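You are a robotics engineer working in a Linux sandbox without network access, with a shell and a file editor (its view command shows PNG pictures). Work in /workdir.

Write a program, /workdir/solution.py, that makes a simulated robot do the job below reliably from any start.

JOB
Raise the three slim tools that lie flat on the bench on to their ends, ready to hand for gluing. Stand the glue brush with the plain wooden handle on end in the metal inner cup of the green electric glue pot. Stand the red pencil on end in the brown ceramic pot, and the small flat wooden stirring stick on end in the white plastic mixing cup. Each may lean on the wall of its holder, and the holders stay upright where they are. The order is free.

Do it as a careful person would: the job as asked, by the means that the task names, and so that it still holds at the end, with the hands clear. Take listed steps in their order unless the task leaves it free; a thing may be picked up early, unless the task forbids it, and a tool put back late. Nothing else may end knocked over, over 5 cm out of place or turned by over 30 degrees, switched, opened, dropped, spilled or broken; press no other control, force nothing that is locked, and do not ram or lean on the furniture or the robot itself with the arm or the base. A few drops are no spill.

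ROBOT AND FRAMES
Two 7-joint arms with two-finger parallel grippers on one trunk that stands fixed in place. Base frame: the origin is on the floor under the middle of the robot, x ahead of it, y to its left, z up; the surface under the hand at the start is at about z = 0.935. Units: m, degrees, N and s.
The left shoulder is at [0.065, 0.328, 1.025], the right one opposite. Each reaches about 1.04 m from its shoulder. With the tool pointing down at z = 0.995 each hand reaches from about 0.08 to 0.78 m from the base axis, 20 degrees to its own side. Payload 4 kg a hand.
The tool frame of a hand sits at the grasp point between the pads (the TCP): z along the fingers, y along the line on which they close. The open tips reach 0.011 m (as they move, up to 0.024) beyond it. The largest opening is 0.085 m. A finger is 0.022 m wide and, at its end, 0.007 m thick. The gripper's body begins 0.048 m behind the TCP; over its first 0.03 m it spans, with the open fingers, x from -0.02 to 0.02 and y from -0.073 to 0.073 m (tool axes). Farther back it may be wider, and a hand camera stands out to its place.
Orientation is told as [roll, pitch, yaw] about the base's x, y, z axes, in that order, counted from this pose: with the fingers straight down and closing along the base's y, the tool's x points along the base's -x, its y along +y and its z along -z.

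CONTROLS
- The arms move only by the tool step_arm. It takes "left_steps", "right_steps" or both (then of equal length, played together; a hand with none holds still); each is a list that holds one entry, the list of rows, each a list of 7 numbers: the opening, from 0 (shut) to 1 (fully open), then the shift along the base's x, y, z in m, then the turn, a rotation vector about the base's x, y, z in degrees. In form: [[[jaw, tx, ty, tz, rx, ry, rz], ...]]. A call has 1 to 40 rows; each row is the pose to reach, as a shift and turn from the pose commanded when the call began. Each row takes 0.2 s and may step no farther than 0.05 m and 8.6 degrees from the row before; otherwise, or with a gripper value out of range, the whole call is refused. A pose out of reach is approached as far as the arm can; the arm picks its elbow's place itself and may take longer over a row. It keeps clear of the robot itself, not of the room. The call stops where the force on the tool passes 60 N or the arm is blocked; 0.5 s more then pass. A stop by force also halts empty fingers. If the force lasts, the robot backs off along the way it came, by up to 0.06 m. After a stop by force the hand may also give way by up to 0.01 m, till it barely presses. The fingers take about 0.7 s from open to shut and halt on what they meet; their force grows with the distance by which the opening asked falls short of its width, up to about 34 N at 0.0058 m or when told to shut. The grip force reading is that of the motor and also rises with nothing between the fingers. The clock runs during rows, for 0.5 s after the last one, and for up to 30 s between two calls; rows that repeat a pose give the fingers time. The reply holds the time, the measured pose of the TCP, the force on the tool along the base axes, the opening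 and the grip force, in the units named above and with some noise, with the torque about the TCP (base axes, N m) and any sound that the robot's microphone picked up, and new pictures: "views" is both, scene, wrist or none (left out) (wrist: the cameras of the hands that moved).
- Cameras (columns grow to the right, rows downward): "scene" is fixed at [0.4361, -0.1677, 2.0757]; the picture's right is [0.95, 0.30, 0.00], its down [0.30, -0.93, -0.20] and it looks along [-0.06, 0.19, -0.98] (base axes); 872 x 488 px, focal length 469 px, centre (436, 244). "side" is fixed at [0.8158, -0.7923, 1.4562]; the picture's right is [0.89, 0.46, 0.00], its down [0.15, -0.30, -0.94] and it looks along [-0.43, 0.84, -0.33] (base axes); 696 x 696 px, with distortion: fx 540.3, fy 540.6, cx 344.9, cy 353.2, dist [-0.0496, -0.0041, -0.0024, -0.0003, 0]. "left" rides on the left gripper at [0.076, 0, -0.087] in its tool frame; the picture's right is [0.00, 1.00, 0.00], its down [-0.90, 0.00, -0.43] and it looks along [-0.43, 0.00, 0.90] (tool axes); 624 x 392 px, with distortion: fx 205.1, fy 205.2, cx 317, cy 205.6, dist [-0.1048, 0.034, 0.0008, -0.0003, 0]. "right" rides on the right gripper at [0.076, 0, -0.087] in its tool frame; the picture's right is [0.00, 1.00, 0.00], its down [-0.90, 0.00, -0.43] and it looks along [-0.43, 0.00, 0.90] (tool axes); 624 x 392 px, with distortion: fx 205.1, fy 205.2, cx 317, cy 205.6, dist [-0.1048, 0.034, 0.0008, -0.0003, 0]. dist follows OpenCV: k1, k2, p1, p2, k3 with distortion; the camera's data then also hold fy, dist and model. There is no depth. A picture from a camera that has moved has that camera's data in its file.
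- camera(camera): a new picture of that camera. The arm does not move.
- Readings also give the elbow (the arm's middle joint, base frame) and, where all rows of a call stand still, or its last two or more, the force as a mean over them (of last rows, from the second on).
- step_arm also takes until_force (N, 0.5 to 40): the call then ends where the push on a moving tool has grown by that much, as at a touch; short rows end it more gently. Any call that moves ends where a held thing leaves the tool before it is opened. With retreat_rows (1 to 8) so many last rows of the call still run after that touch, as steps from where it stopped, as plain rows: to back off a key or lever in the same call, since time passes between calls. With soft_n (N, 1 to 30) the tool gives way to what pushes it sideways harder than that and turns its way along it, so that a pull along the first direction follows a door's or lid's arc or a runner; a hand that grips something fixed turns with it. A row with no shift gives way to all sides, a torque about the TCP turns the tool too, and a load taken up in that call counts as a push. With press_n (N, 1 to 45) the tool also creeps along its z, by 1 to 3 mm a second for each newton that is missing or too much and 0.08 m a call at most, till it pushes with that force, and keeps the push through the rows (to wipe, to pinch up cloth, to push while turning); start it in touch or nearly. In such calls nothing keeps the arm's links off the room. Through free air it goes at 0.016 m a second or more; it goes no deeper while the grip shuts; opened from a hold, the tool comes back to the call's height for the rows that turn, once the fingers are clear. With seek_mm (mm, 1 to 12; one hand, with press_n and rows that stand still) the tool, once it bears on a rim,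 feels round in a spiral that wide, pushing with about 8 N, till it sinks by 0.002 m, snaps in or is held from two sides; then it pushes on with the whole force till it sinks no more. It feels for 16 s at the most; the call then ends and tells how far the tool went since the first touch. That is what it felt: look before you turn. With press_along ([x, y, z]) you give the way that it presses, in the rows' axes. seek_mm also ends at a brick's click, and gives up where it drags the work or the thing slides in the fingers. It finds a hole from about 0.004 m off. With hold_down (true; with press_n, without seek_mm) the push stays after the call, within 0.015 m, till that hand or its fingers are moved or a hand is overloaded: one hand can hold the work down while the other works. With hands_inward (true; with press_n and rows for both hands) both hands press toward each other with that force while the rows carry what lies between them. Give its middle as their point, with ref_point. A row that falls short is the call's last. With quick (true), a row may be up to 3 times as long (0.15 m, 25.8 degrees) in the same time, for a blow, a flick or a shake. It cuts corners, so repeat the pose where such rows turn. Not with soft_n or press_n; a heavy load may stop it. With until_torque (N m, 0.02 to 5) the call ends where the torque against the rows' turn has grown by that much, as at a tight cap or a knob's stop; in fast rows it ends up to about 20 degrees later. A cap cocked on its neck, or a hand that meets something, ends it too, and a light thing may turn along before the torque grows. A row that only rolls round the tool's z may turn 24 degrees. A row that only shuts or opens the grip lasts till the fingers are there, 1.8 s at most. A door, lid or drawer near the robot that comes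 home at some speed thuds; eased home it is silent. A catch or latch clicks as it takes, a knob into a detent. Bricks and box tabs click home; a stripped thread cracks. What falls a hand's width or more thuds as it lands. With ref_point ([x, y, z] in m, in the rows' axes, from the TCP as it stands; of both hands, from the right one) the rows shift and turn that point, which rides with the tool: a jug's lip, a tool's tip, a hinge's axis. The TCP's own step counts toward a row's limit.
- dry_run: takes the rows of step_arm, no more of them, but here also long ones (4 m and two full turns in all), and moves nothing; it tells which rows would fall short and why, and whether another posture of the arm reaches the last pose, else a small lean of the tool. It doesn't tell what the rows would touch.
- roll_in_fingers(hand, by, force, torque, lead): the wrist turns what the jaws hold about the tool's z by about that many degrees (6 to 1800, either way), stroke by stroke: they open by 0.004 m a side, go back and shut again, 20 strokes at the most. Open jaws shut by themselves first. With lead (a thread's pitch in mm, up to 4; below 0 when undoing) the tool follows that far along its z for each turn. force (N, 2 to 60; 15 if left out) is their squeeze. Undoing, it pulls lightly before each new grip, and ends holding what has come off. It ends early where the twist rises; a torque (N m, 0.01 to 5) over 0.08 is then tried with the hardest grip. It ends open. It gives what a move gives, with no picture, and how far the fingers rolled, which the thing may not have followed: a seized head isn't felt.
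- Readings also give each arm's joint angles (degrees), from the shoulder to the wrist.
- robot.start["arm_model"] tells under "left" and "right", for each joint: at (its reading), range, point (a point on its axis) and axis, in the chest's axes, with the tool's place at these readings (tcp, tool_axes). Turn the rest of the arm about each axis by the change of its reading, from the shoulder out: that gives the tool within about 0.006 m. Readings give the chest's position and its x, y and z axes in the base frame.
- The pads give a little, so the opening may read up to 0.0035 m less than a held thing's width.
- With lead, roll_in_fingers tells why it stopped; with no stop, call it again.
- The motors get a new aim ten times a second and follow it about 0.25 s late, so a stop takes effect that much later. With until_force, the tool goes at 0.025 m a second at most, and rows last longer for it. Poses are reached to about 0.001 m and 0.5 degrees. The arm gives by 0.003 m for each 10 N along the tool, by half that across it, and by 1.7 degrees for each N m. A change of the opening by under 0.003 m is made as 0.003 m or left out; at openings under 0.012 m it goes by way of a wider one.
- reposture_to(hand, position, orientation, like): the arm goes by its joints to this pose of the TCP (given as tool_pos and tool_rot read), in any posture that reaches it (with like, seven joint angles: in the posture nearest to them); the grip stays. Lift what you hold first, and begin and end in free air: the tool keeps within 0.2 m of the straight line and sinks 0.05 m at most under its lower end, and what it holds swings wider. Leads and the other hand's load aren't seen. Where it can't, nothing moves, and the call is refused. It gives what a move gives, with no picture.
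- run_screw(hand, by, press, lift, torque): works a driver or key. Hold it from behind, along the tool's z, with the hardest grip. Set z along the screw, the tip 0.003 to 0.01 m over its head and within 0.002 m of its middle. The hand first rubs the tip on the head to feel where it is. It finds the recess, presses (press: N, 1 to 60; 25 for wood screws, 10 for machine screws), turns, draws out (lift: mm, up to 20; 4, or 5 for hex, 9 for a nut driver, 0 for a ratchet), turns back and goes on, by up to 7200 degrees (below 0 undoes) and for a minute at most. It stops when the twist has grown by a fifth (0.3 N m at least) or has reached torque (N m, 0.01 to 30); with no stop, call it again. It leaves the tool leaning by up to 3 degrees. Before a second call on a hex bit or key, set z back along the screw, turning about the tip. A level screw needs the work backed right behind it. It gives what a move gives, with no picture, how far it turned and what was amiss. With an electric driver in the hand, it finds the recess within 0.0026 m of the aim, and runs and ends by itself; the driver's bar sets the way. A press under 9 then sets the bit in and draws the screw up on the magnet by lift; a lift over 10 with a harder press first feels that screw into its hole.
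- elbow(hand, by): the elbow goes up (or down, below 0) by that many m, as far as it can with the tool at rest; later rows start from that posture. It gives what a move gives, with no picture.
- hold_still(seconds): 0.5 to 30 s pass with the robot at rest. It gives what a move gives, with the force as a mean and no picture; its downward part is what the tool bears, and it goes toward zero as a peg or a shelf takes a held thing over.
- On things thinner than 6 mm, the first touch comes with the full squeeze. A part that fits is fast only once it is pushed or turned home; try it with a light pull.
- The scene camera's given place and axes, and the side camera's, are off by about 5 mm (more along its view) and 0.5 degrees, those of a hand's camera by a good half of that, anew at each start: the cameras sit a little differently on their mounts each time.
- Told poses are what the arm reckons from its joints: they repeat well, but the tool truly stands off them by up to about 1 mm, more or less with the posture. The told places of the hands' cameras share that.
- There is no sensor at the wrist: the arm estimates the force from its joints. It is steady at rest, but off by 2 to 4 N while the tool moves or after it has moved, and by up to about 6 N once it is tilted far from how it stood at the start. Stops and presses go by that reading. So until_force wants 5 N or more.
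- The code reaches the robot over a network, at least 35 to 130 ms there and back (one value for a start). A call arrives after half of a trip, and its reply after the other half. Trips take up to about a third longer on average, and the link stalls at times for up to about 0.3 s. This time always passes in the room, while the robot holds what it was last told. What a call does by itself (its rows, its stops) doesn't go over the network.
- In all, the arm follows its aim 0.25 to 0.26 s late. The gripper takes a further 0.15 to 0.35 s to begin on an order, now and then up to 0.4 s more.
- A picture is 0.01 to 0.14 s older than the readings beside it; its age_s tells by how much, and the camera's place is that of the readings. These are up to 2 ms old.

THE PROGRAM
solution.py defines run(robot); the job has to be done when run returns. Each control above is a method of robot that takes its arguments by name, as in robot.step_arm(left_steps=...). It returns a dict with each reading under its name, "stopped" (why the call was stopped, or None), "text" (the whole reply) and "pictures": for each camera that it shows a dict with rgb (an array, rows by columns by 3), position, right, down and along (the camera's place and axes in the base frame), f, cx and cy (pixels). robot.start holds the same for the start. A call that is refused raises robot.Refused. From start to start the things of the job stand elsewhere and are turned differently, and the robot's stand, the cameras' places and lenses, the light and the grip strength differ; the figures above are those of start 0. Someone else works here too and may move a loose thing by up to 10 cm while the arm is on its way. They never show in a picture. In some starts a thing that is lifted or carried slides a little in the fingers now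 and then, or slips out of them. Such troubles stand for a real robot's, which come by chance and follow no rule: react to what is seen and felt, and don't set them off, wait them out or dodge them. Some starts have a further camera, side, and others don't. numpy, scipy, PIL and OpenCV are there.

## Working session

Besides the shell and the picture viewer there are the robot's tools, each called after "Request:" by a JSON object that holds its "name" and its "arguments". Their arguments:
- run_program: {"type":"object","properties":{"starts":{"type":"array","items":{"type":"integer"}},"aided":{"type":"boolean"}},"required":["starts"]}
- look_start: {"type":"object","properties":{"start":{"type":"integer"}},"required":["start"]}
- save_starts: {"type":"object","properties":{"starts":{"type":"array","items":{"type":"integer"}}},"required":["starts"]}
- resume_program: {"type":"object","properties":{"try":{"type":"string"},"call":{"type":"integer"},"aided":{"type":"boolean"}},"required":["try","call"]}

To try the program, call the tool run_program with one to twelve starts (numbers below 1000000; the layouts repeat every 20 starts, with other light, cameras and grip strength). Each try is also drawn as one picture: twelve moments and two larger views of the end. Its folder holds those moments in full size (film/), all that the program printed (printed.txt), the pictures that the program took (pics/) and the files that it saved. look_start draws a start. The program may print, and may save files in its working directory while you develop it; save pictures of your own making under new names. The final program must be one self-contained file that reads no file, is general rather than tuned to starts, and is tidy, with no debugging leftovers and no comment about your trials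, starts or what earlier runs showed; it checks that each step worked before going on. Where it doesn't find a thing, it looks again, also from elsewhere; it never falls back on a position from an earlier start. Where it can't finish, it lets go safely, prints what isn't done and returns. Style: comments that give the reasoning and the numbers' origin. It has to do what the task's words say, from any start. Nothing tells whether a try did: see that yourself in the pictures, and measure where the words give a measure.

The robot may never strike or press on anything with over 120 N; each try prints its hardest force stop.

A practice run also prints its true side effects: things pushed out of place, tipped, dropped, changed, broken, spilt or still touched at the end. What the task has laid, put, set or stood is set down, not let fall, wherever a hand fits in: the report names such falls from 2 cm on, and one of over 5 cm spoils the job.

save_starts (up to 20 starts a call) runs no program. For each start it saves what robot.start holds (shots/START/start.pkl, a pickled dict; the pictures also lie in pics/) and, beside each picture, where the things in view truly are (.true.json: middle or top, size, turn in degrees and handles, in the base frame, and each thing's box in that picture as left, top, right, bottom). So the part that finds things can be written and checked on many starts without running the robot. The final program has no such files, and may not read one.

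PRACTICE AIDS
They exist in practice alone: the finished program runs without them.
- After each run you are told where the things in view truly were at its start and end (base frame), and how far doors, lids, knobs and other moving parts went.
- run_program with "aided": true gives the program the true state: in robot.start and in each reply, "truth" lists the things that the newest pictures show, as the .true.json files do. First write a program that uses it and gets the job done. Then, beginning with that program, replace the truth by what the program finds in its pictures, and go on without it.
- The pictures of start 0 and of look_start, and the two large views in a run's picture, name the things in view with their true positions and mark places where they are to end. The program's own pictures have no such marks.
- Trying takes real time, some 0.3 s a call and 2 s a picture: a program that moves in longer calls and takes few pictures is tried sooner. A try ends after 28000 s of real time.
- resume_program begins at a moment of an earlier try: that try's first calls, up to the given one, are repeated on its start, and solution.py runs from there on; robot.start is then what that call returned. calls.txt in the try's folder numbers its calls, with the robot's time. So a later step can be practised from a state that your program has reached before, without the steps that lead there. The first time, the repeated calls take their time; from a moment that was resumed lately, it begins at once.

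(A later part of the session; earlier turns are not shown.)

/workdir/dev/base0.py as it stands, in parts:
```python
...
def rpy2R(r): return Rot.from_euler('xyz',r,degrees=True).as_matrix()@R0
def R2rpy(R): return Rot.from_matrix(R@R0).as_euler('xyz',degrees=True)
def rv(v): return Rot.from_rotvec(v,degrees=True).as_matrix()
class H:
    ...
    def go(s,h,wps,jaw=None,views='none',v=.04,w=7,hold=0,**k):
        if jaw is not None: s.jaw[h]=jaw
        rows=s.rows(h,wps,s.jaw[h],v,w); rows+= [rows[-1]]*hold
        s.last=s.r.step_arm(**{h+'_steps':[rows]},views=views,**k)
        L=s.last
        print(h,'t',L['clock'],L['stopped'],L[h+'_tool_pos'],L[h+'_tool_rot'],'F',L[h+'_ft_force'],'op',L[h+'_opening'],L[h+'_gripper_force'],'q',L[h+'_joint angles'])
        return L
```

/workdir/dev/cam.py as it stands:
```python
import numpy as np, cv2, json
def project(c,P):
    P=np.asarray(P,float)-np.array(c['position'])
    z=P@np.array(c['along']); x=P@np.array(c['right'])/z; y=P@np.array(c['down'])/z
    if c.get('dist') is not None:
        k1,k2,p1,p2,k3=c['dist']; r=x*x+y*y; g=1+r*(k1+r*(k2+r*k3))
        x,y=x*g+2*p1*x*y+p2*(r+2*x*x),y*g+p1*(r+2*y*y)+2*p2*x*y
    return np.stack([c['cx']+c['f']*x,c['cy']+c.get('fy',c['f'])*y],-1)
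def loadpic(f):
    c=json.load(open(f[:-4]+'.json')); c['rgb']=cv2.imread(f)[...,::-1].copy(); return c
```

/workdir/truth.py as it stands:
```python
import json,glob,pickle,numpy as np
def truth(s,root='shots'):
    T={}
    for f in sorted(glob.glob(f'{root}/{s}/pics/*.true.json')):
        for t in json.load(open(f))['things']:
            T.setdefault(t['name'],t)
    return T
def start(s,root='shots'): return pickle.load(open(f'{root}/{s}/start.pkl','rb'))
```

View /workdir/pics/a.png

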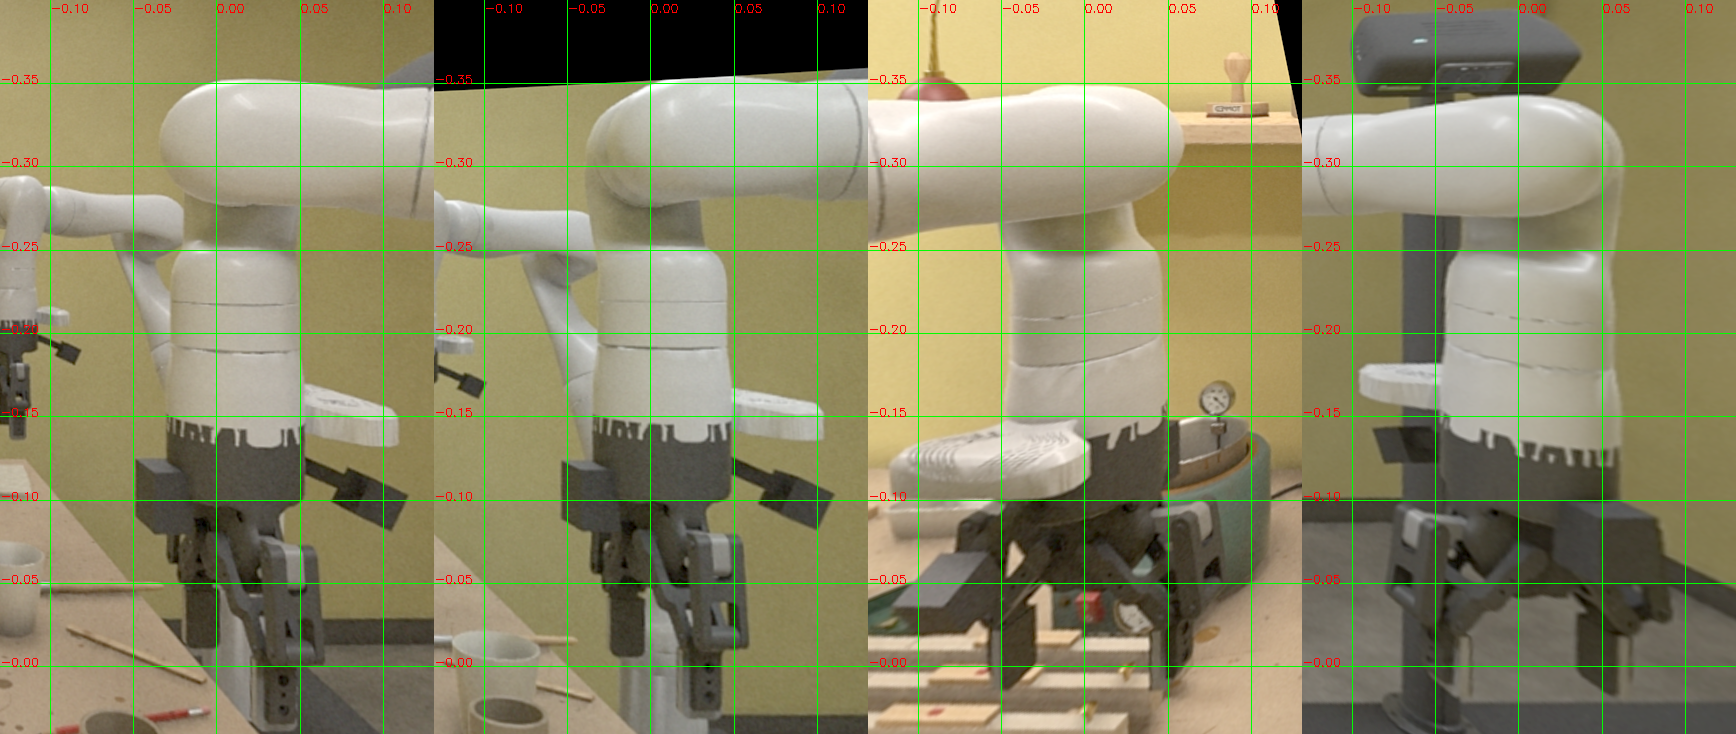

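```bash
cd /workdir; cat > dev/kin0.py <<'E'
UP=np.array([0.,0,1])
def zyz(M,flip):
    b=np.arccos(np.clip(M[...,2,2],-1,1))*flip
    return np.arctan2(flip*M[...,1,2],flip*M[...,0,2]),b,np.arctan2(flip*M[...,2,1],-flip*M[...,2,0])
def turn(axis,a):
    a=np.asarray(a,float)
    return Rot.from_rotvec(a.reshape(-1,1)*np.eye(3)[axis]).as_matrix().reshape(a.shape+(3,3))
class Arm:
    def __init__(s,start,hand):
        m=start['arm_model'][hand]; pts=np.array(m['point']+[m['tcp']]); ax=np.array(m['axis']); T=np.array(m['tool_axes']).T
        for j in range(7):
            R=rv(-m['at'][j]*ax[j]); pts[j+1:]=(pts[j+1:]-pts[j])@R.T+pts[j]; ax[j+1:]=ax[j+1:]@R.T; T=R@T
        s.dbg=(pts,ax,T)
        s.sign=np.sign([ax[j,1 if j%2 else 2] for j in range(7)]); s.T=np.round(T)
        s.S=np.array(start['chest position'])+pts[1]
        s.S[:2]=(np.array(start['chest position'])+pts[0])[:2]
        s.L=np.diff(pts[[1,3,5,7],2]); s.lo,s.hi=np.array(m['range']).T
    def fk(s,q):
        a=np.radians(q)*s.sign; R=np.eye(3); p=[s.S]
        for j in range(7):
            R=R@turn(1 if j%2 else 2,a[...,j])
            if j%2: p.append(p[-1]+s.L[j//2]*R[...,2])
        return p[1],p[2],p[3],R@s.T
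    def ik(s,p,R,swivel,f1,f2):
        W=p-s.L[2]*R[...,2]; d=W-s.S; n=np.linalg.norm(d,axis=-1,keepdims=True); u=d/n
        a,b=s.L[:2]; c=(a*a+n*n-b*b)/(2*a*n)
        with np.errstate(invalid='ignore'): sn=np.sqrt(1-c*c)
        side=np.cross(UP,u); side/=np.linalg.norm(side,axis=-1,keepdims=True); up=np.cross(u,side)
        sw=np.radians(swivel)[...,None]; e=np.cos(sw)*up+np.sin(sw)*side
        z=c*u+np.nan_to_num(sn)*e; y=np.cross(e,u)*s.sign[3]; x=np.cross(y,z); A=np.stack([x,y,z],-1)
        q4=np.arccos(np.clip((n[...,0]**2-a*a-b*b)/(2*a*b),-1,1))*s.sign[3]+0*z[...,0]
        B=np.swapaxes(A@turn(1,q4),-1,-2)@R@s.T.T
        return np.degrees(np.stack([*zyz(A,f1),q4,*zyz(B,f2)],-1))*s.sign
E
python3 - <<'E'
import sys; sys.path.insert(0,'dev')
from truth import *; exec(open('dev/base0.py').read()+open('dev/kin0.py').read())
np.set_printoptions(precision=3,suppress=True,linewidth=150)
S=start(0)
for h in ['left','right']:
    A=Arm(S,h); print(*A.dbg,A.sign,A.L,A.S,sep='\n')
    q=np.array(S[h+'_joint angles']); print(A.fk(q))
    for sw in (-30,0,30):
        q=A.ik(np.array(S[h+'_tool_pos']),rpy2R([0,0,0]),np.array(sw),1,1); print(sw,q,A.fk(q)[2],R2rpy(A.fk(q)[3]))
A=Arm(S,'left'); f=A.fk(np.array([166.5,-26.0,117.9,65.0,42.9,78.5,138.4])); print(f[2],R2rpy(f[3]))
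E
cat dev/base0.py dev/kin0.py > solution.py; cat >> solution.py <<'E'
def run(robot):
    np.set_printoptions(precision=3,suppress=True,linewidth=150)
    h=H(robot); A=Arm(robot.start,'left')
    def rp(p,rpy,sw,f1,f2):
        q=A.ik(np.array(p),rpy2R(rpy),np.array(sw),f1,f2); q0=np.array(h.last['left_joint angles'])
        path=A.fk(q0+(q-q0)*np.linspace(0,1,5)[:,None])[2]
        t=h.last['clock']
        try:
            h.last=r=robot.reposture_to(hand='left',position=p,orientation=rpy,like=[float(v) for v in q])
            print('want',q.round(0),'got',r['left_joint angles'],'dt',round(r['clock']-t,1),'dq',np.abs(q-q0).max().round(),r['left_tool_pos'],r['left_tool_rot'],r['stopped'],[l for l in r['text'].split('\n') if not l.startswith(('left_','right_','chest','clock','truth'))])
        except robot.Refused as e: print('REFUSED',q.round(),e)
        print('   mid',path[2])
    rp([.37,.33,1.15],[0,0,0],20,1,1)
    rp([.37,.33,1.15],[0,0,0],-20,1,1)
    rp([.37,.33,1.15],[0,0,180],0,1,1)
    rp([.37,.13,1.15],[0,30,90],0,1,1)
    rp([.40,.10,1.2],[0,-50,-60],30,1,1)
    rp([.40,.10,1.2],[0,-50,-60],30,1,-1)
    rp([.40,.10,1.2],[0,-50,-60],30,-1,-1)
    rp([.20,.25,1.05],[0,0,180],30,1,1)
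    rp([.20,.25,1.05],[0,0,180],0,1,1)
E
```

```text
[[ 0.06   0.33  -0.128]
 [ 0.06   0.335  0.   ]
 [ 0.06   0.342  0.21 ]
 [ 0.06   0.335  0.421]
 [ 0.06   0.329  0.629]
 [ 0.06   0.329  0.735]
 [ 0.06   0.329  0.902]
 [ 0.06   0.329  1.045]]
[[ 0.  0. -1.]
 [-0.  1.  0.]
 [-0. -0.  1.]
 [-0.  1. -0.]
 [-0.  0.  1.]
 [-0.  1. -0.]
 [ 0.  0.  1.]]
[[-1.  0.  0.]
 [-0. -1.  0.]
 [ 0.  0.  1.]]
[-1.  1.  1.  1.  1.  1.  1.]
[0.421 0.314 0.31 ]
[0.06  0.33  1.024]
(array([0.162, 0.567, 1.356]), array([0.372, 0.346, 1.431]), array([0.372, 0.346, 1.122]), array([[-1.   , -0.   , -0.001],
       [-0.   ,  1.   ,  0.001],
       [ 0.001,  0.001, -1.   ]]))
-30 [  77.217   18.008  102.316   91.349  -17.597   92.495 -155.078] [0.374 0.335 1.129] [-0.  0. -0.]
0 [ 178.995    0.087  180.      91.349    0.      88.738 -178.995] [0.374 0.335 1.129] [ 0. -0. -0.]
30 [ -79.227   18.008 -102.316   91.349   17.597   92.495  157.088] [0.374 0.335 1.129] [-0.  0. -0.]
[[ 0.06  -0.33  -0.128]
 [ 0.06  -0.335  0.   ]
 [ 0.06  -0.342  0.21 ]
 [ 0.06  -0.335  0.421]
 [ 0.06  -0.329  0.629]
 [ 0.06  -0.329  0.735]
 [ 0.06  -0.329  0.902]
 [ 0.06  -0.329  1.045]]
[[ 0.  0.  1.]
 [ 0.  1.  0.]
 [ 0.  0. -1.]
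 [ 0.  1. -0.]
 [ 0. -0. -1.]
 [ 0.  1. -0.]
 [ 0. -0. -1.]]
[[-1.  0. -0.]
 [-0. -1.  0.]
 [-0.  0.  1.]]
[ 1.  1. -1.  1. -1.  1. -1.]
[0.421 0.314 0.309]
[ 0.06  -0.33   1.024]
(array([ 0.11 , -0.521,  1.396]), array([ 0.369, -0.348,  1.433]), array([ 0.37 , -0.348,  1.124]), array([[-1.   ,  0.001,  0.002],
       [ 0.001,  1.   ,  0.   ],
       [-0.002,  0.   , -1.   ]]))
-30 [ -79.175   17.996 -102.364   91.295   17.582   92.559  157.006] [ 0.373 -0.335  1.129] [0. 0. 0.]
0 [ 179.086    0.101 -180.      91.295   -0.      88.807 -179.086] [ 0.373 -0.335  1.129] [-0. -0. -0.]
30 [  77.347   17.996  102.364   91.295  -17.582   92.559 -155.179] [ 0.374 -0.335  1.129] [-0.  0. -0.]
[0.626 0.17  1.195] [ -0.126 -29.919   0.345]
```

Request:
{"name": "run_program", "arguments": {"starts": [0]}}

```text
start 0: the program ran to its end; ended at 84 s after 9 calls; force stops 0; side effects: none; picture: runs/003_start0/film.png
truly, at the start (base frame, m): glue brush middle [0.35, 0.233, 0.943], turned -90.0 degrees; glue pot liner middle [0.775, 0.15, 1.056], turned -90.0 degrees; stirring stick middle [0.369, 0.15, 0.938], turned -177.0 degrees; mixing cup middle [0.439, 0.02, 0.978], turned -39.0 degrees; pencil middle [0.393, -0.207, 0.939], turned 33.0 degrees; brush jar middle [0.423, -0.325, 0.977], turned 175.0 degrees; kitchen scale tare button middle [0.584, 0.425, 0.954], slid to -0.0 (shut 0.0, open 0.002); white keytop middle [0.65, -0.335, 0.956], turned -90.0 degrees; white keytop middle [0.65, -0.37, 0.956], turned -90.0 degrees; white keytop middle [0.65, -0.3, 0.956], turned -90.0 degrees; white keytop middle [0.65, -0.405, 0.956], turned -90.0 degrees; white keytop middle [0.65, -0.44, 0.956], turned -90.0 degrees; white keytop middle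 [0.65, -0.475, 0.956], turned -90.0 degrees; keytop rack middle [0.647, -0.44, 0.95], turned -90.0 degrees; white keytop middle [0.65, -0.51, 0.956], turned -90.0 degrees; white keytop middle [0.65, -0.545, 0.956], turned -90.0 degrees
truly, at the end (base frame, m): glue brush middle [0.35, 0.233, 0.943], turned -90.0 degrees; glue pot liner middle [0.775, 0.15, 1.056], turned -90.0 degrees; stirring stick middle [0.369, 0.15, 0.938], turned -177.0 degrees; mixing cup middle [0.439, 0.02, 0.978], turned -39.0 degrees; pencil middle [0.393, -0.207, 0.939], turned 33.0 degrees; brush jar middle [0.423, -0.325, 0.977], turned 175.0 degrees; white keytop middle [0.65, -0.335, 0.956], turned -90.0 degrees; white keytop middle [0.65, -0.37, 0.956], turned -90.0 degrees; white keytop middle [0.65, -0.3, 0.956], turned -90.0 degrees; white keytop middle [0.65, -0.405, 0.956], turned -90.0 degrees; white keytop middle [0.65, -0.44, 0.956], turned -90.0 degrees; white keytop middle [0.65, -0.475, 0.956], turned -90.0 degrees; keytop rack middle [0.647, -0.44, 0.95], turned -90.0 degrees; white keytop middle [0.65, -0.51, 0.956], turned -90.0 degrees; white keytop middle [0.65, -0.545, 0.956], turned -90.0 degrees; key lead middle [0.682, -0.212, 0.944], turned -90.0 degrees
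truly, parts that move: kitchen scale tare button slides from 0 (shut) to 2 (open) mm: -0 at the start, -0 to -0 on the way, -0 at the end
want [ -85.   12. -101.   88.   11.   94.  164.] got [-70.1, 24.1, -102.5, 86.5, 23.7, 98.4, 150.2] dt 8.9 dq 198.0 [0.3696, 0.3303, 1.1498] [-0.1, 0.1, -0.1] None []
   mid [0.309 0.295 1.224]
want [  84.   12.  101.   88.  -11.   94. -164.] got [88.7, 14.4, 111.2, 89.7, -13.5, 95.3, -158.4] dt 16.1 dq 315.0 [0.3704, 0.3303, 1.1494] [0.0, -0.1, 0.2] None []
   mid [0.382 0.318 1.056]
want [180.   1. 180.  88.   0.  93.   0.] got [156.4, 1.3, 161.6, 88.7, -0.5, 92.6, 5.1] dt 9.0 dq 158.0 [0.3699, 0.3307, 1.1501] [0.0, 0.0, -179.9] None []
   mid [0.348 0.34  1.173]
want [  8.   0.   0.  95. -30.  82.  85.] got [36.3, -0.9, 27.8, 95.6, -29.3, 81.4, 84.9] dt 8.1 dq 162.0 [0.3703, 0.1297, 1.1503] [-0.1, 29.8, 90.0] None []
   mid [0.378 0.239 1.135]
want [-105.   22. -136.  109.  -15.   44. -140.] got [-102.2, 20.9, -129.5, 107.9, -16.2, 44.8, -135.5] dt 11.8 dq 225.0 [0.3999, 0.1001, 1.1996] [0.5, -49.9, -60.5] None []
   mid [0.404 0.108 1.071]
want [-105.   22. -136.  109.  165.  -44.   40.] got [-100.3, 21.5, -128.4, 107.9, 164.7, -44.5, 43.4] dt 10.1 dq 182.0 [0.4007, 0.1001, 1.1994] [-0.2, -50.1, -60.0] None []
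   mid [0.553 0.15  1.377]
want [ 75. -22.  44. 109. 165. -44.  40.] got [72.0, -22.1, 42.5, 110.2, 164.5, -44.0, 41.0] dt 8.5 dq 175.0 [0.3994, 0.0997, 1.2004] [-0.1, -50.1, -59.7] None []
   mid [0.418 0.064 1.078]
want [ -96.   27. -151.  121.   13.   82.  -59.] got [-92.4, 26.9, -144.0, 120.7, 15.5, 81.7, -57.0] dt 9.0 dq 194.0 [0.2, 0.2505, 1.0502] [0.3, 0.0, -179.9] None []
   mid [0.539 0.042 1.163]
want [-150.   21. -180.  121.    0.   79.  -30.] got [-140.3, 20.5, -168.7, 121.3, 3.9, 78.9, -29.9] dt 2.9 dq 58.0 [0.1997, 0.2496, 1.0496] [0.1, -0.1, -180.0] None []
   mid [0.206 0.259 1.055]
```

```bash
cd /workdir; cat dev/base0.py dev/kin0.py > solution.py; cat >> solution.py <<'E'
def run(robot):
    h=H(robot); log=[]
    def rec(hand,wp=None): log.append((hand,wp,{k:v for k,v in h.last.items() if k not in('pictures','truth')}))
    for hand,sg in (('left',1),('right',-1)):
        A=Arm(robot.start,hand)
        q=A.ik(np.array([.33,.42*sg,1.2]),rpy2R([0,0,90*sg]),np.array(30*sg),1,1)
        h.last=robot.reposture_to(hand=hand,position=[.33,.42*sg,1.2],orientation=[0,0,90*sg],like=[float(v) for v in q]); rec(hand)
        for p,r in [([.35,.1,1.15],[0,0,90]),([.35,.1,1.08],[0,25,100]),([.35,.1,1.15],[0,0,60]),([.35,.1,1.15],[0,-25,0]),([.4,.1,1.2],[0,-55,-40]),([.4,-.1,1.2],[0,-55,-70]),([.4,-.1,1.13],[0,-55,-70]),([.4,.2,1.2],[0,-30,0]),([.3,.25,1.15],[0,0,90]),([.22,.25,1.08],[0,0,180]),([.4,.25,1.2],[0,30,180]),([.7,.2,1.25],[0,70,170]),([.4,.3,1.2],[0,20,180]),([.33,.42,1.2],[0,0,90])]:
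            wp=(np.array([p[0],p[1]*sg,p[2]]),rpy2R([r[0],r[1],r[2]*sg]))
            h.go(hand,[wp]); rec(hand,wp)
        h.last=robot.step_arm(**{hand+'_steps':[[[1,0,0,0,0,0,0]]*20]}); rec(hand)
    pickle.dump(log,open('ctl.pkl','wb'))
E
```

```text
(no output)
```

Request:
{"name": "run_program", "arguments": {"starts": [0]}}

```text
start 0: the program ran to its end; ended at 103 s after 32 calls; force stops 0; side effects: none; picture: runs/004_start0/film.png
truly, at the start (base frame, m): glue brush middle [0.35, 0.233, 0.943], turned -90.0 degrees; glue pot liner middle [0.775, 0.15, 1.056], turned -90.0 degrees; stirring stick middle [0.369, 0.15, 0.938], turned -177.0 degrees; mixing cup middle [0.439, 0.02, 0.978], turned -39.0 degrees; pencil middle [0.393, -0.207, 0.939], turned 33.0 degrees; brush jar middle [0.423, -0.325, 0.977], turned 175.0 degrees; kitchen scale tare button middle [0.584, 0.425, 0.954], slid to -0.0 (shut 0.0, open 0.002); white keytop middle [0.65, -0.335, 0.956], turned -90.0 degrees; white keytop middle [0.65, -0.37, 0.956], turned -90.0 degrees; white keytop middle [0.65, -0.3, 0.956], turned -90.0 degrees; white keytop middle [0.65, -0.405, 0.956], turned -90.0 degrees; white keytop middle [0.65, -0.44, 0.956], turned -90.0 degrees; white keytop middle [0.65, -0.475, 0.956], turned -90.0 degrees; keytop rack middle [0.647, -0.44, 0.95], turned -90.0 degrees; white keytop middle [0.65, -0.51, 0.956], turned -90.0 degrees; white keytop middle [0.65, -0.545, 0.956], turned -90.0 degrees
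truly, at the end (base frame, m): glue brush middle [0.35, 0.233, 0.943], turned -90.0 degrees; glue pot liner middle [0.775, 0.15, 1.056], turned -90.0 degrees; stirring stick middle [0.369, 0.15, 0.938], turned -177.0 degrees; mixing cup middle [0.439, 0.02, 0.978], turned -39.0 degrees; pencil middle [0.393, -0.207, 0.939], turned 33.0 degrees; brush jar middle [0.423, -0.325, 0.977], turned 175.0 degrees; kitchen scale tare button middle [0.584, 0.425, 0.954], slid to -0.0 (shut 0.0, open 0.002); white keytop middle [0.65, -0.405, 0.956], turned -90.0 degrees; white keytop middle [0.65, -0.44, 0.956], turned -90.0 degrees; white keytop middle [0.65, -0.37, 0.956], turned -90.0 degrees; white keytop middle [0.65, -0.475, 0.956], turned -90.0 degrees; white keytop middle [0.65, -0.335, 0.956], turned -90.0 degrees; white keytop middle [0.65, -0.51, 0.956], turned -90.0 degrees; white keytop middle [0.65, -0.545, 0.956], turned -90.0 degrees; white keytop middle [0.65, -0.3, 0.956], turned -90.0 degrees; keytop rack middle [0.647, -0.44, 0.95], turned -90.0 degrees
truly, parts that move: kitchen scale tare button slides from 0 (shut) to 2 (open) mm: -0 at the start, -0 to -0 on the way, -0 at the end; glue pot switch turns from -14 (shut) to 14 (open) degrees: -14 at the start, -14 to -14 on the way, -14 at the end; dial turns from 0 (shut) to 355 (open) degrees: 0 at the start, 0 to 0 on the way, 0 at the end; ink pad lid turns from 0 (shut) to 165 (open) degrees: -0 at the start, -0 to -0 on the way, -0 at the end
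7, -153.9, 98.2, 22.9, 71.1, -32.8]
left t 40.9 None [0.7001, 0.1999, 1.2501] [0.0, 69.6, 170.5] F [-0.4, 1.0, 1.7] op 0.0853 0.1 q [-155.1, -8.8, -161.5, 96.8, -36.6, 6.3, 34.9]
left t 43.6 None [0.3997, 0.3011, 1.2006] [0.5, 20.8, -179.7] F [0.0, -0.6, 0.4] op 0.0853 0.0 q [-114.6, 14.7, -135.8, 90.3, 17.2, 80.6, -20.5]
left t 47.0 None [0.3297, 0.4189, 1.1997] [-0.3, -0.5, 89.6] F [0.6, -1.7, -1.2] op 0.0853 0.1 q [-85.8, 29.6, -115.9, 80.3, 29.0, 111.0, 68.2]
right t 64.4 None [0.3502, -0.1008, 1.1502] [0.1, 0.4, -90.4] F [-1.2, 2.7, 0.1] op 0.0853 0.1 q [-97.3, -14.2, -116.3, 78.0, -13.0, 95.2, 68.7]
right t 66.5 None [0.3503, -0.099, 1.0805] [0.3, 24.8, -99.7] F [-1.5, -0.1, 0.6] op 0.0853 0.1 q [-91.8, 2.2, -111.8, 106.4, -21.8, 63.1, 68.5]
right t 68.4 None [0.3495, -0.099, 1.1496] [-0.2, 0.1, -59.9] F [-2.5, 0.7, -1.1] op 0.0853 0.0 q [-98.7, -14.3, -118.2, 77.6, -12.7, 95.6, 98.6]
right t 71.0 None [0.3505, -0.1009, 1.1504] [0.3, -25.2, 0.0] F [-1.7, 0.7, -1.1] op 0.0853 0.0 q [-73.5, 5.8, -130.6, 96.3, 26.1, 74.2, 119.1]
right t 73.3 None [0.3994, -0.0994, 1.1992] [0.4, -54.8, 39.2] F [-2.1, 0.6, 1.3] op 0.0853 0.0 q [-72.6, 35.1, -139.7, 117.4, 58.9, 47.1, 132.2]
right t 75.6 None [0.4, 0.0987, 1.2007] [-1.0, -55.1, 70.7] F [-0.5, 2.1, -1.3] op 0.0853 0.0 q [-25.5, 38.0, -107.1, 99.8, 54.8, 39.8, 157.7]
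right t 77.3 None [0.3999, 0.101, 1.1293] [0.7, -54.9, 69.7] F [-2.7, 1.6, 0.5] op 0.0853 0.1 q [-24.6, 37.3, -97.1, 109.2, 60.5, 26.6, 151.9]
right t 80.1 None [0.401, -0.2008, 1.2007] [0.1, -30.0, 0.0] F [0.5, 1.6, -0.1] op 0.0853 0.1 q [-72.8, 20.0, -131.1, 94.8, 40.3, 82.0, 122.3]
right t 83.5 None [0.2999, -0.2493, 1.1492] [0.1, -0.2, -90.1] F [-1.0, 1.4, -0.1] op 0.0853 0.0 q [-93.7, 13.6, -126.3, 94.0, 11.1, 94.1, 57.4]
right t 86.6 None [0.2197, -0.25, 1.0805] [-0.2, 0.1, -179.9] F [-1.6, 1.4, 0.5] op 0.0853 0.1 q [-122.3, 20.0, -156.2, 114.3, 7.9, 84.0, -35.8]
right t 89.1 None [0.3994, -0.2506, 1.1998] [-0.2, 29.9, -179.8] F [-0.9, 0.7, -0.7] op 0.0853 0.1 q [-123.0, 16.5, -154.0, 97.9, 22.8, 71.4, -32.6]
right t 92.0 None [0.7006, -0.1998, 1.2499] [0.0, 70.2, -170.5] F [-2.4, 0.7, 0.2] op 0.0853 0.1 q [-155.8, -8.8, -162.4, 97.4, -41.1, 5.2, 39.4]
right t 95.4 None [0.4001, -0.2992, 1.2003] [-0.1, 19.9, -179.7] F [-1.8, 2.9, -0.7] op 0.0853 0.2 q [-114.2, 13.8, -134.9, 89.5, 16.5, 81.4, -19.4]
right t 98.7 None [0.33, -0.4205, 1.2001] [0.2, 0.2, -90.1] F [-1.9, 0.9, -0.5] op 0.0853 0.1 q [-86.2, 29.6, -115.5, 80.0, 28.5, 110.9, 68.5]
```

```bash
cd /workdir; ls runs/004_start0; cat > dev/fitctl.py <<'E'
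import sys; sys.path.insert(0,'dev'); sys.path.insert(0,'.')
from truth import *; exec(open('dev/base0.py').read())
np.set_printoptions(precision=1,suppress=True,linewidth=150)
S=start(0); log=pickle.load(open('runs/004_start0/ctl.pkl','rb'))
def fk(m,q):
    pts=np.array(m['point']+[m['tcp']]); ax=np.array(m['axis']); T=np.array(m['tool_axes']).T
    for j in range(7):
        R=rv((q[j]-m['at'][j])*ax[j]); pts[j+1:]=(pts[j+1:]-pts[j])@R.T+pts[j]; ax[j+1:]=ax[j+1:]@R.T; T=R@T
    return pts+S['chest position'],ax,T
for (h0,_,a),(h,wp,b) in zip(log,log[1:]):
    if h0!=h: continue
    m=S['arm_model'][h]; q=np.array(a[h+'_joint angles']); qb=np.array(b[h+'_joint angles'])
    p0,ax,Ra=fk(m,q); p1,_,Rb=fk(m,qb); p0=p0[-1]; p1=p1[-1]; d=Rot.from_matrix(Rb@Ra.T).as_rotvec(degrees=True)
    for t in np.linspace(0,1,60):
        pts,ax,T=fk(m,q); e=np.r_[p0+(p1-p0)*t-pts[-1],Rot.from_matrix(rv(d*t)@Ra@T.T).as_rotvec()]
        J=np.vstack([np.cross(ax,pts[-1]-pts[:7]).T,ax.T]); q=q+np.degrees(np.linalg.pinv(J)@e)
    print(h,qb,'diff',qb-q,'fk err mm',1000*(p1-b[h+'_tool_pos']))
E
python3 dev/fitctl.py
```

```text
calls.txt
ctl.pkl
film
film.png
pics
printed.txt
solution.py
left [ -97.8  -14.  -117.4   77.8  -12.4   95.3   68.5] diff [-0.2  0.1 -0.3 -0.   0.1 -0.  -0.1] fk err mm [-0.  -0.5  0.1]
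left [ -92.5    2.3 -112.8  106.7  -21.5   62.7   67.8] diff [ 2.4  0.1  2.2 -0.   0.2 -0.1 -0.3] fk err mm [ 0.  -0.4  0. ]
left [ -99.4  -14.2 -118.8   77.5  -12.7   95.8   98.6] diff [-0.6  0.3 -1.1  0.   0.4 -0.1 -0.4] fk err mm [ 0.  -0.2 -0.5]
left [ -76.2    5.6 -132.7   96.4   25.4   73.8  119.9] diff [-0.1 -0.  -0.1  0.  -0.  -0.   0. ] fk err mm [-0.1 -0.3 -0.4]
left [ -73.4   35.  -140.1  117.6   58.8   46.5  132.8] diff [-0. -0.  0. -0. -0. -0.  0.] fk err mm [-0.1 -0.2 -0. ]
left [ -25.3   37.6 -106.6   99.4   53.8   39.9  158.1] diff [ 0.  0. -0. -0.  0.  0. -0.] fk err mm [ 0.3 -0.1 -0.1]
left [-24.9  37.6 -97.6 109.3  61.1  26.7 151.5] diff [ 0.   0.2 -0.1  0.   0.3  0.2 -0.2] fk err mm [-0.2 -0.4 -0.6]
left [ -72.9   19.9 -131.3   95.3   40.4   81.7  122.3] diff [-0.7 -0.2 -0.2  0.  -0.3 -0.3  0.4] fk err mm [-0.1 -0.6 -0.7]
left [ -94.7   13.4 -126.6   93.7   10.8   94.3   57.9] diff [ 0.2  0.1  0.1  0.   0.1  0.  -0.1] fk err mm [ 0.1  0.  -0.3]
left [-122.4   19.7 -156.   114.2    7.9   83.9  -35.6] diff [-0.1 -0.  -0.1  0.  -0.  -0.   0.1] fk err mm [ 0.3 -0.3 -0.3]
left [-122.7   16.7 -153.9   98.2   22.9   71.1  -32.8] diff [ 1.6  0.2  0.9 -0.   0.6  0.2 -0.7] fk err mm [ 0.  -0.1 -0.5]
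left [-155.1   -8.8 -161.5   96.8  -36.6    6.3   34.9] diff [-0.3  0.  -0.3  0.   0.2 -0.  -0.1] fk err mm [0.1 0.  0.2]
left [-114.6   14.7 -135.8   90.3   17.2   80.6  -20.5] diff [13.9  2.2  8.  -0.2  4.8  1.1 -5.5] fk err mm [ 0.2 -0.2 -0.7]
left [ -85.8   29.6 -115.9   80.3   29.   111.    68.2] diff [-4.3 -3.8  3.2 -0.  -3.3 -2.9  5.8] fk err mm [ 0.  -0.  -0.2]
left [ -85.7   29.5 -115.8   80.3   29.   111.    68. ] diff [ 0.   0.  -0.   0.   0.   0.  -0.1] fk err mm [ 0.1 -0.2 -0.3]
right [ -97.3  -14.2 -116.3   78.   -13.    95.2   68.7] diff [ 0.6 -0.3  1.1 -0.  -0.4  0.1  0.4] fk err mm [-0.1  0.1 -0.2]
right [ -91.8    2.2 -111.8  106.4  -21.8   63.1   68.5] diff [ 2.3  0.1  2.1 -0.   0.2 -0.1 -0.3] fk err mm [-0.1  0.2  0. ]
right [ -98.7  -14.3 -118.2   77.6  -12.7   95.6   98.6] diff [-0.7  0.3 -1.2  0.   0.4 -0.1 -0.5] fk err mm [ 0.2 -0.2 -0.1]
right [ -73.5    5.8 -130.6   96.3   26.1   74.2  119.1] diff [ 1.7  0.1  1.4 -0.   0.3  0.1 -0.3] fk err mm [-0.1 -0.2 -0.3]
right [ -72.6   35.1 -139.7  117.4   58.9   47.1  132.2] diff [-1.3 -0.5 -0.1 -0.  -1.  -1.1  1. ] fk err mm [ 0.2 -0.5  0. ]
right [ -25.5   38.  -107.1   99.8   54.8   39.8  157.7] diff [-0. -0.  0. -0. -0. -0.  0.] fk err mm [ 0.  -0.1 -0.1]
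right [-24.6  37.3 -97.1 109.2  60.5  26.6 151.9] diff [-0.1 -0.5  0.4 -0.  -1.  -0.6  0.8] fk err mm [ 0.5 -0.7 -0.7]
right [ -72.8   20.  -131.1   94.8   40.3   82.   122.3] diff [-0.2 -0.1 -0.  -0.  -0.1 -0.1  0.1] fk err mm [-0.4 -0.   0. ]
right [ -93.7   13.6 -126.3   94.    11.1   94.1   57.4] diff [ 1.   0.3  0.5 -0.   0.3  0.1 -0.5] fk err mm [-0.7  0.  -0.4]
right [-122.3   20.  -156.2  114.3    7.9   84.   -35.8] diff [-0.4 -0.  -0.2  0.  -0.1 -0.   0.2] fk err mm [-0.7 -0.2 -0.2]
right [-123.    16.5 -154.    97.9   22.8   71.4  -32.6] diff [ 1.3  0.1  0.7 -0.   0.5  0.2 -0.5] fk err mm [-0.1 -0.6 -0.8]
right [-155.8   -8.8 -162.4   97.4  -41.1    5.2   39.4] diff [ 2.2 -0.2  2.6 -0.1 -4.5  0.3  4.2] fk err mm [-0.2 -0.3 -0.5]
right [-114.2   13.8 -134.9   89.5   16.5   81.4  -19.4] diff [ 8.7  1.4  5.  -0.1  3.   0.7 -3.4] fk err mm [-0.3 -0.5 -0.5]
right [ -86.2   29.6 -115.5   80.    28.5  110.9   68.5] diff [-4.  -3.6  3.1 -0.  -3.2 -2.6  5.5] fk err mm [-0.4 -0.  -0.2]
right [ -86.1   29.6 -115.4   80.    28.5  110.9   68.3] diff [ 0.1  0.1 -0.   0.   0.   0.  -0.1] fk err mm [-0.2 -0.1 -0.3]
```

```bash
cd /workdir; cat >> dev/cam.py <<'E'
def ortho(c,x0,x1,y0,y1,z,step):
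    X,Y=np.meshgrid(np.arange(x0,x1,step),np.arange(y0,y1,step),indexing='ij')
    u=project(c,np.stack([X,Y,0*X+z],-1)).astype(np.float32)
    return cv2.remap(c['rgb'],u[...,0],u[...,1],cv2.INTER_CUBIC)
def ray(c,u):
    K=np.array([[c['f'],0,c['cx']],[0,c.get('fy',c['f']),c['cy']],[0,0,1]])
    n=cv2.undistortPoints(np.array([[u]],float),K,np.array(c.get('dist',[0]*5),float))[0,0]
    d=np.array(c['along'])+n[0]*np.array(c['right'])+n[1]*np.array(c['down']); return d/np.linalg.norm(d)
E
python3 - <<'E'
import sys; sys.path.insert(0,'dev')
from truth import *; from cam import *
def tri(obs):
    A=0;b=0
    for s,u in obs:
        c=start(s)['pictures']['scene']; o=c['position']-np.r_[truth(s)['glue pot liner']['centre'][:2],0]; d=ray(c,u); M=np.eye(3)-np.outer(d,d); A=A+M;b=b+M@o
    return np.linalg.solve(A,b).round(3)
print('shelf front right corner',tri([(1,(1591-872,244)),(5,(1476-872,1077-976)),(6,(257,392)),(11,(1457-872,1036-976)),(8,(677,665-488))]))
print('glue jar lid',tri([(0,(639,168)),(2,(630,685-488)),(3,(1405-872,605-488)),(4,(536,1102-976)),(6,(562,375))]))
print('bottle cap',tri([(1,(1398-872,52)),(3,(1459-872,525-488)),(5,(1190-872,1071-976)),(11,(1145-872,1089-976))]))
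print('lamp shade',tri([(5,(1034-872,1062-976)),(11,(955-872,1105-976)),(6,(790,402))]))
print('mast foot',tri([(0,(293,228)),(2,(201,803-488)),(4,(203,1299-976)),(6,(477,114))]))
print('head',tri([(0,(124,100)),(1,(1100-872,281)),(3,(975-872,822-488)),(7,(992-872,425)),(8,(322,845-488))]))
print('key front right',tri([(0,(481,364)),(2,(400,950-488)),(4,(467,1378-976)),(9,(1253-872,628-488))]))
t=np.radians(np.arange(0,360,3)); 
for f in ['runs/002_start0/pics/006_left.png','runs/002_start0/pics/005_left.png','runs/002_start0/pics/008_left.png']+[f'shots/{s}/pics/000_scene.png' for s in (0,3,4,7,9,12)]+[f'shots/{s}/pics/000_side.png' for s in (0,2,9,12)]:
    c=loadpic(f); p=truth(int(f.split('/')[1]) if 'shots' in f else 0)['glue pot liner']['centre']; g=cv2.GaussianBlur(c['rgb'].astype(np.float32).mean(2),(0,0),.6); g=np.log(g+10)
    best=[]
    for z in ([1.085] if 'scene' in f else np.arange(1.06,1.1,.002)):
      for r in np.arange(.048,.058,.001):
        for dx in np.arange(-.016,.017,.002) if 'shots' in f else [-.002,0,.002]:
          for dy in np.arange(-.016,.017,.002) if 'shots' in f else [-.004,-.002,0,.002,.004]:
            if 'side' in f and dy!=0: continue
            def S(r):
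                u=project(c,np.c_[p[0]+dx+r*np.cos(t),p[1]+dy+r*np.sin(t),z+0*t]).astype(np.float32); return cv2.remap(g,u[None,:,0],u[None,:,1],1)
            best.append((np.tanh(3*(2*S(r)-S(r-.004)-S(r+.004))).mean(),z,r,dx,dy))
    print(f,np.round(max(best),3))
E
```

```text
shelf front right corner [-0.02  -0.445  1.426]
glue jar lid [-0.009  0.201  1.025]
bottle cap [0.103 0.248 1.191]
lamp shade [-0.085  0.528  1.354]
mast foot [-1.246 -0.004 -0.303]
head [-0.731 -0.14   1.548]
key front right [-0.23  -0.346  0.991]
runs/002_start0/pics/006_left.png [ 0.591  1.086  0.054 -0.002 -0.002]
runs/002_start0/pics/005_left.png [ 0.66   1.084  0.053 -0.002 -0.002]
runs/002_start0/pics/008_left.png [ 0.513  1.084  0.053  0.    -0.002]
shots/0/pics/000_scene.png [0.855 1.085 0.054 0.002 0.008]
shots/3/pics/000_scene.png [ 0.86   1.085  0.053 -0.004  0.006]
shots/4/pics/000_scene.png [ 0.877  1.085  0.053 -0.008 -0.004]
shots/7/pics/000_scene.png [ 0.898  1.085  0.054 -0.002  0.006]
shots/9/pics/000_scene.png [ 0.817  1.085  0.054  0.002 -0.002]
shots/12/pics/000_scene.png [ 0.83   1.085  0.053 -0.004 -0.006]
shots/0/pics/000_side.png [ 0.4    1.086  0.056 -0.002  0.   ]
shots/2/pics/000_side.png [ 0.414  1.092  0.056 -0.002  0.   ]
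shots/9/pics/000_side.png [0.61  1.086 0.054 0.    0.   ]
shots/12/pics/000_side.png [0.466 1.088 0.055 0.002 0.   ]
```

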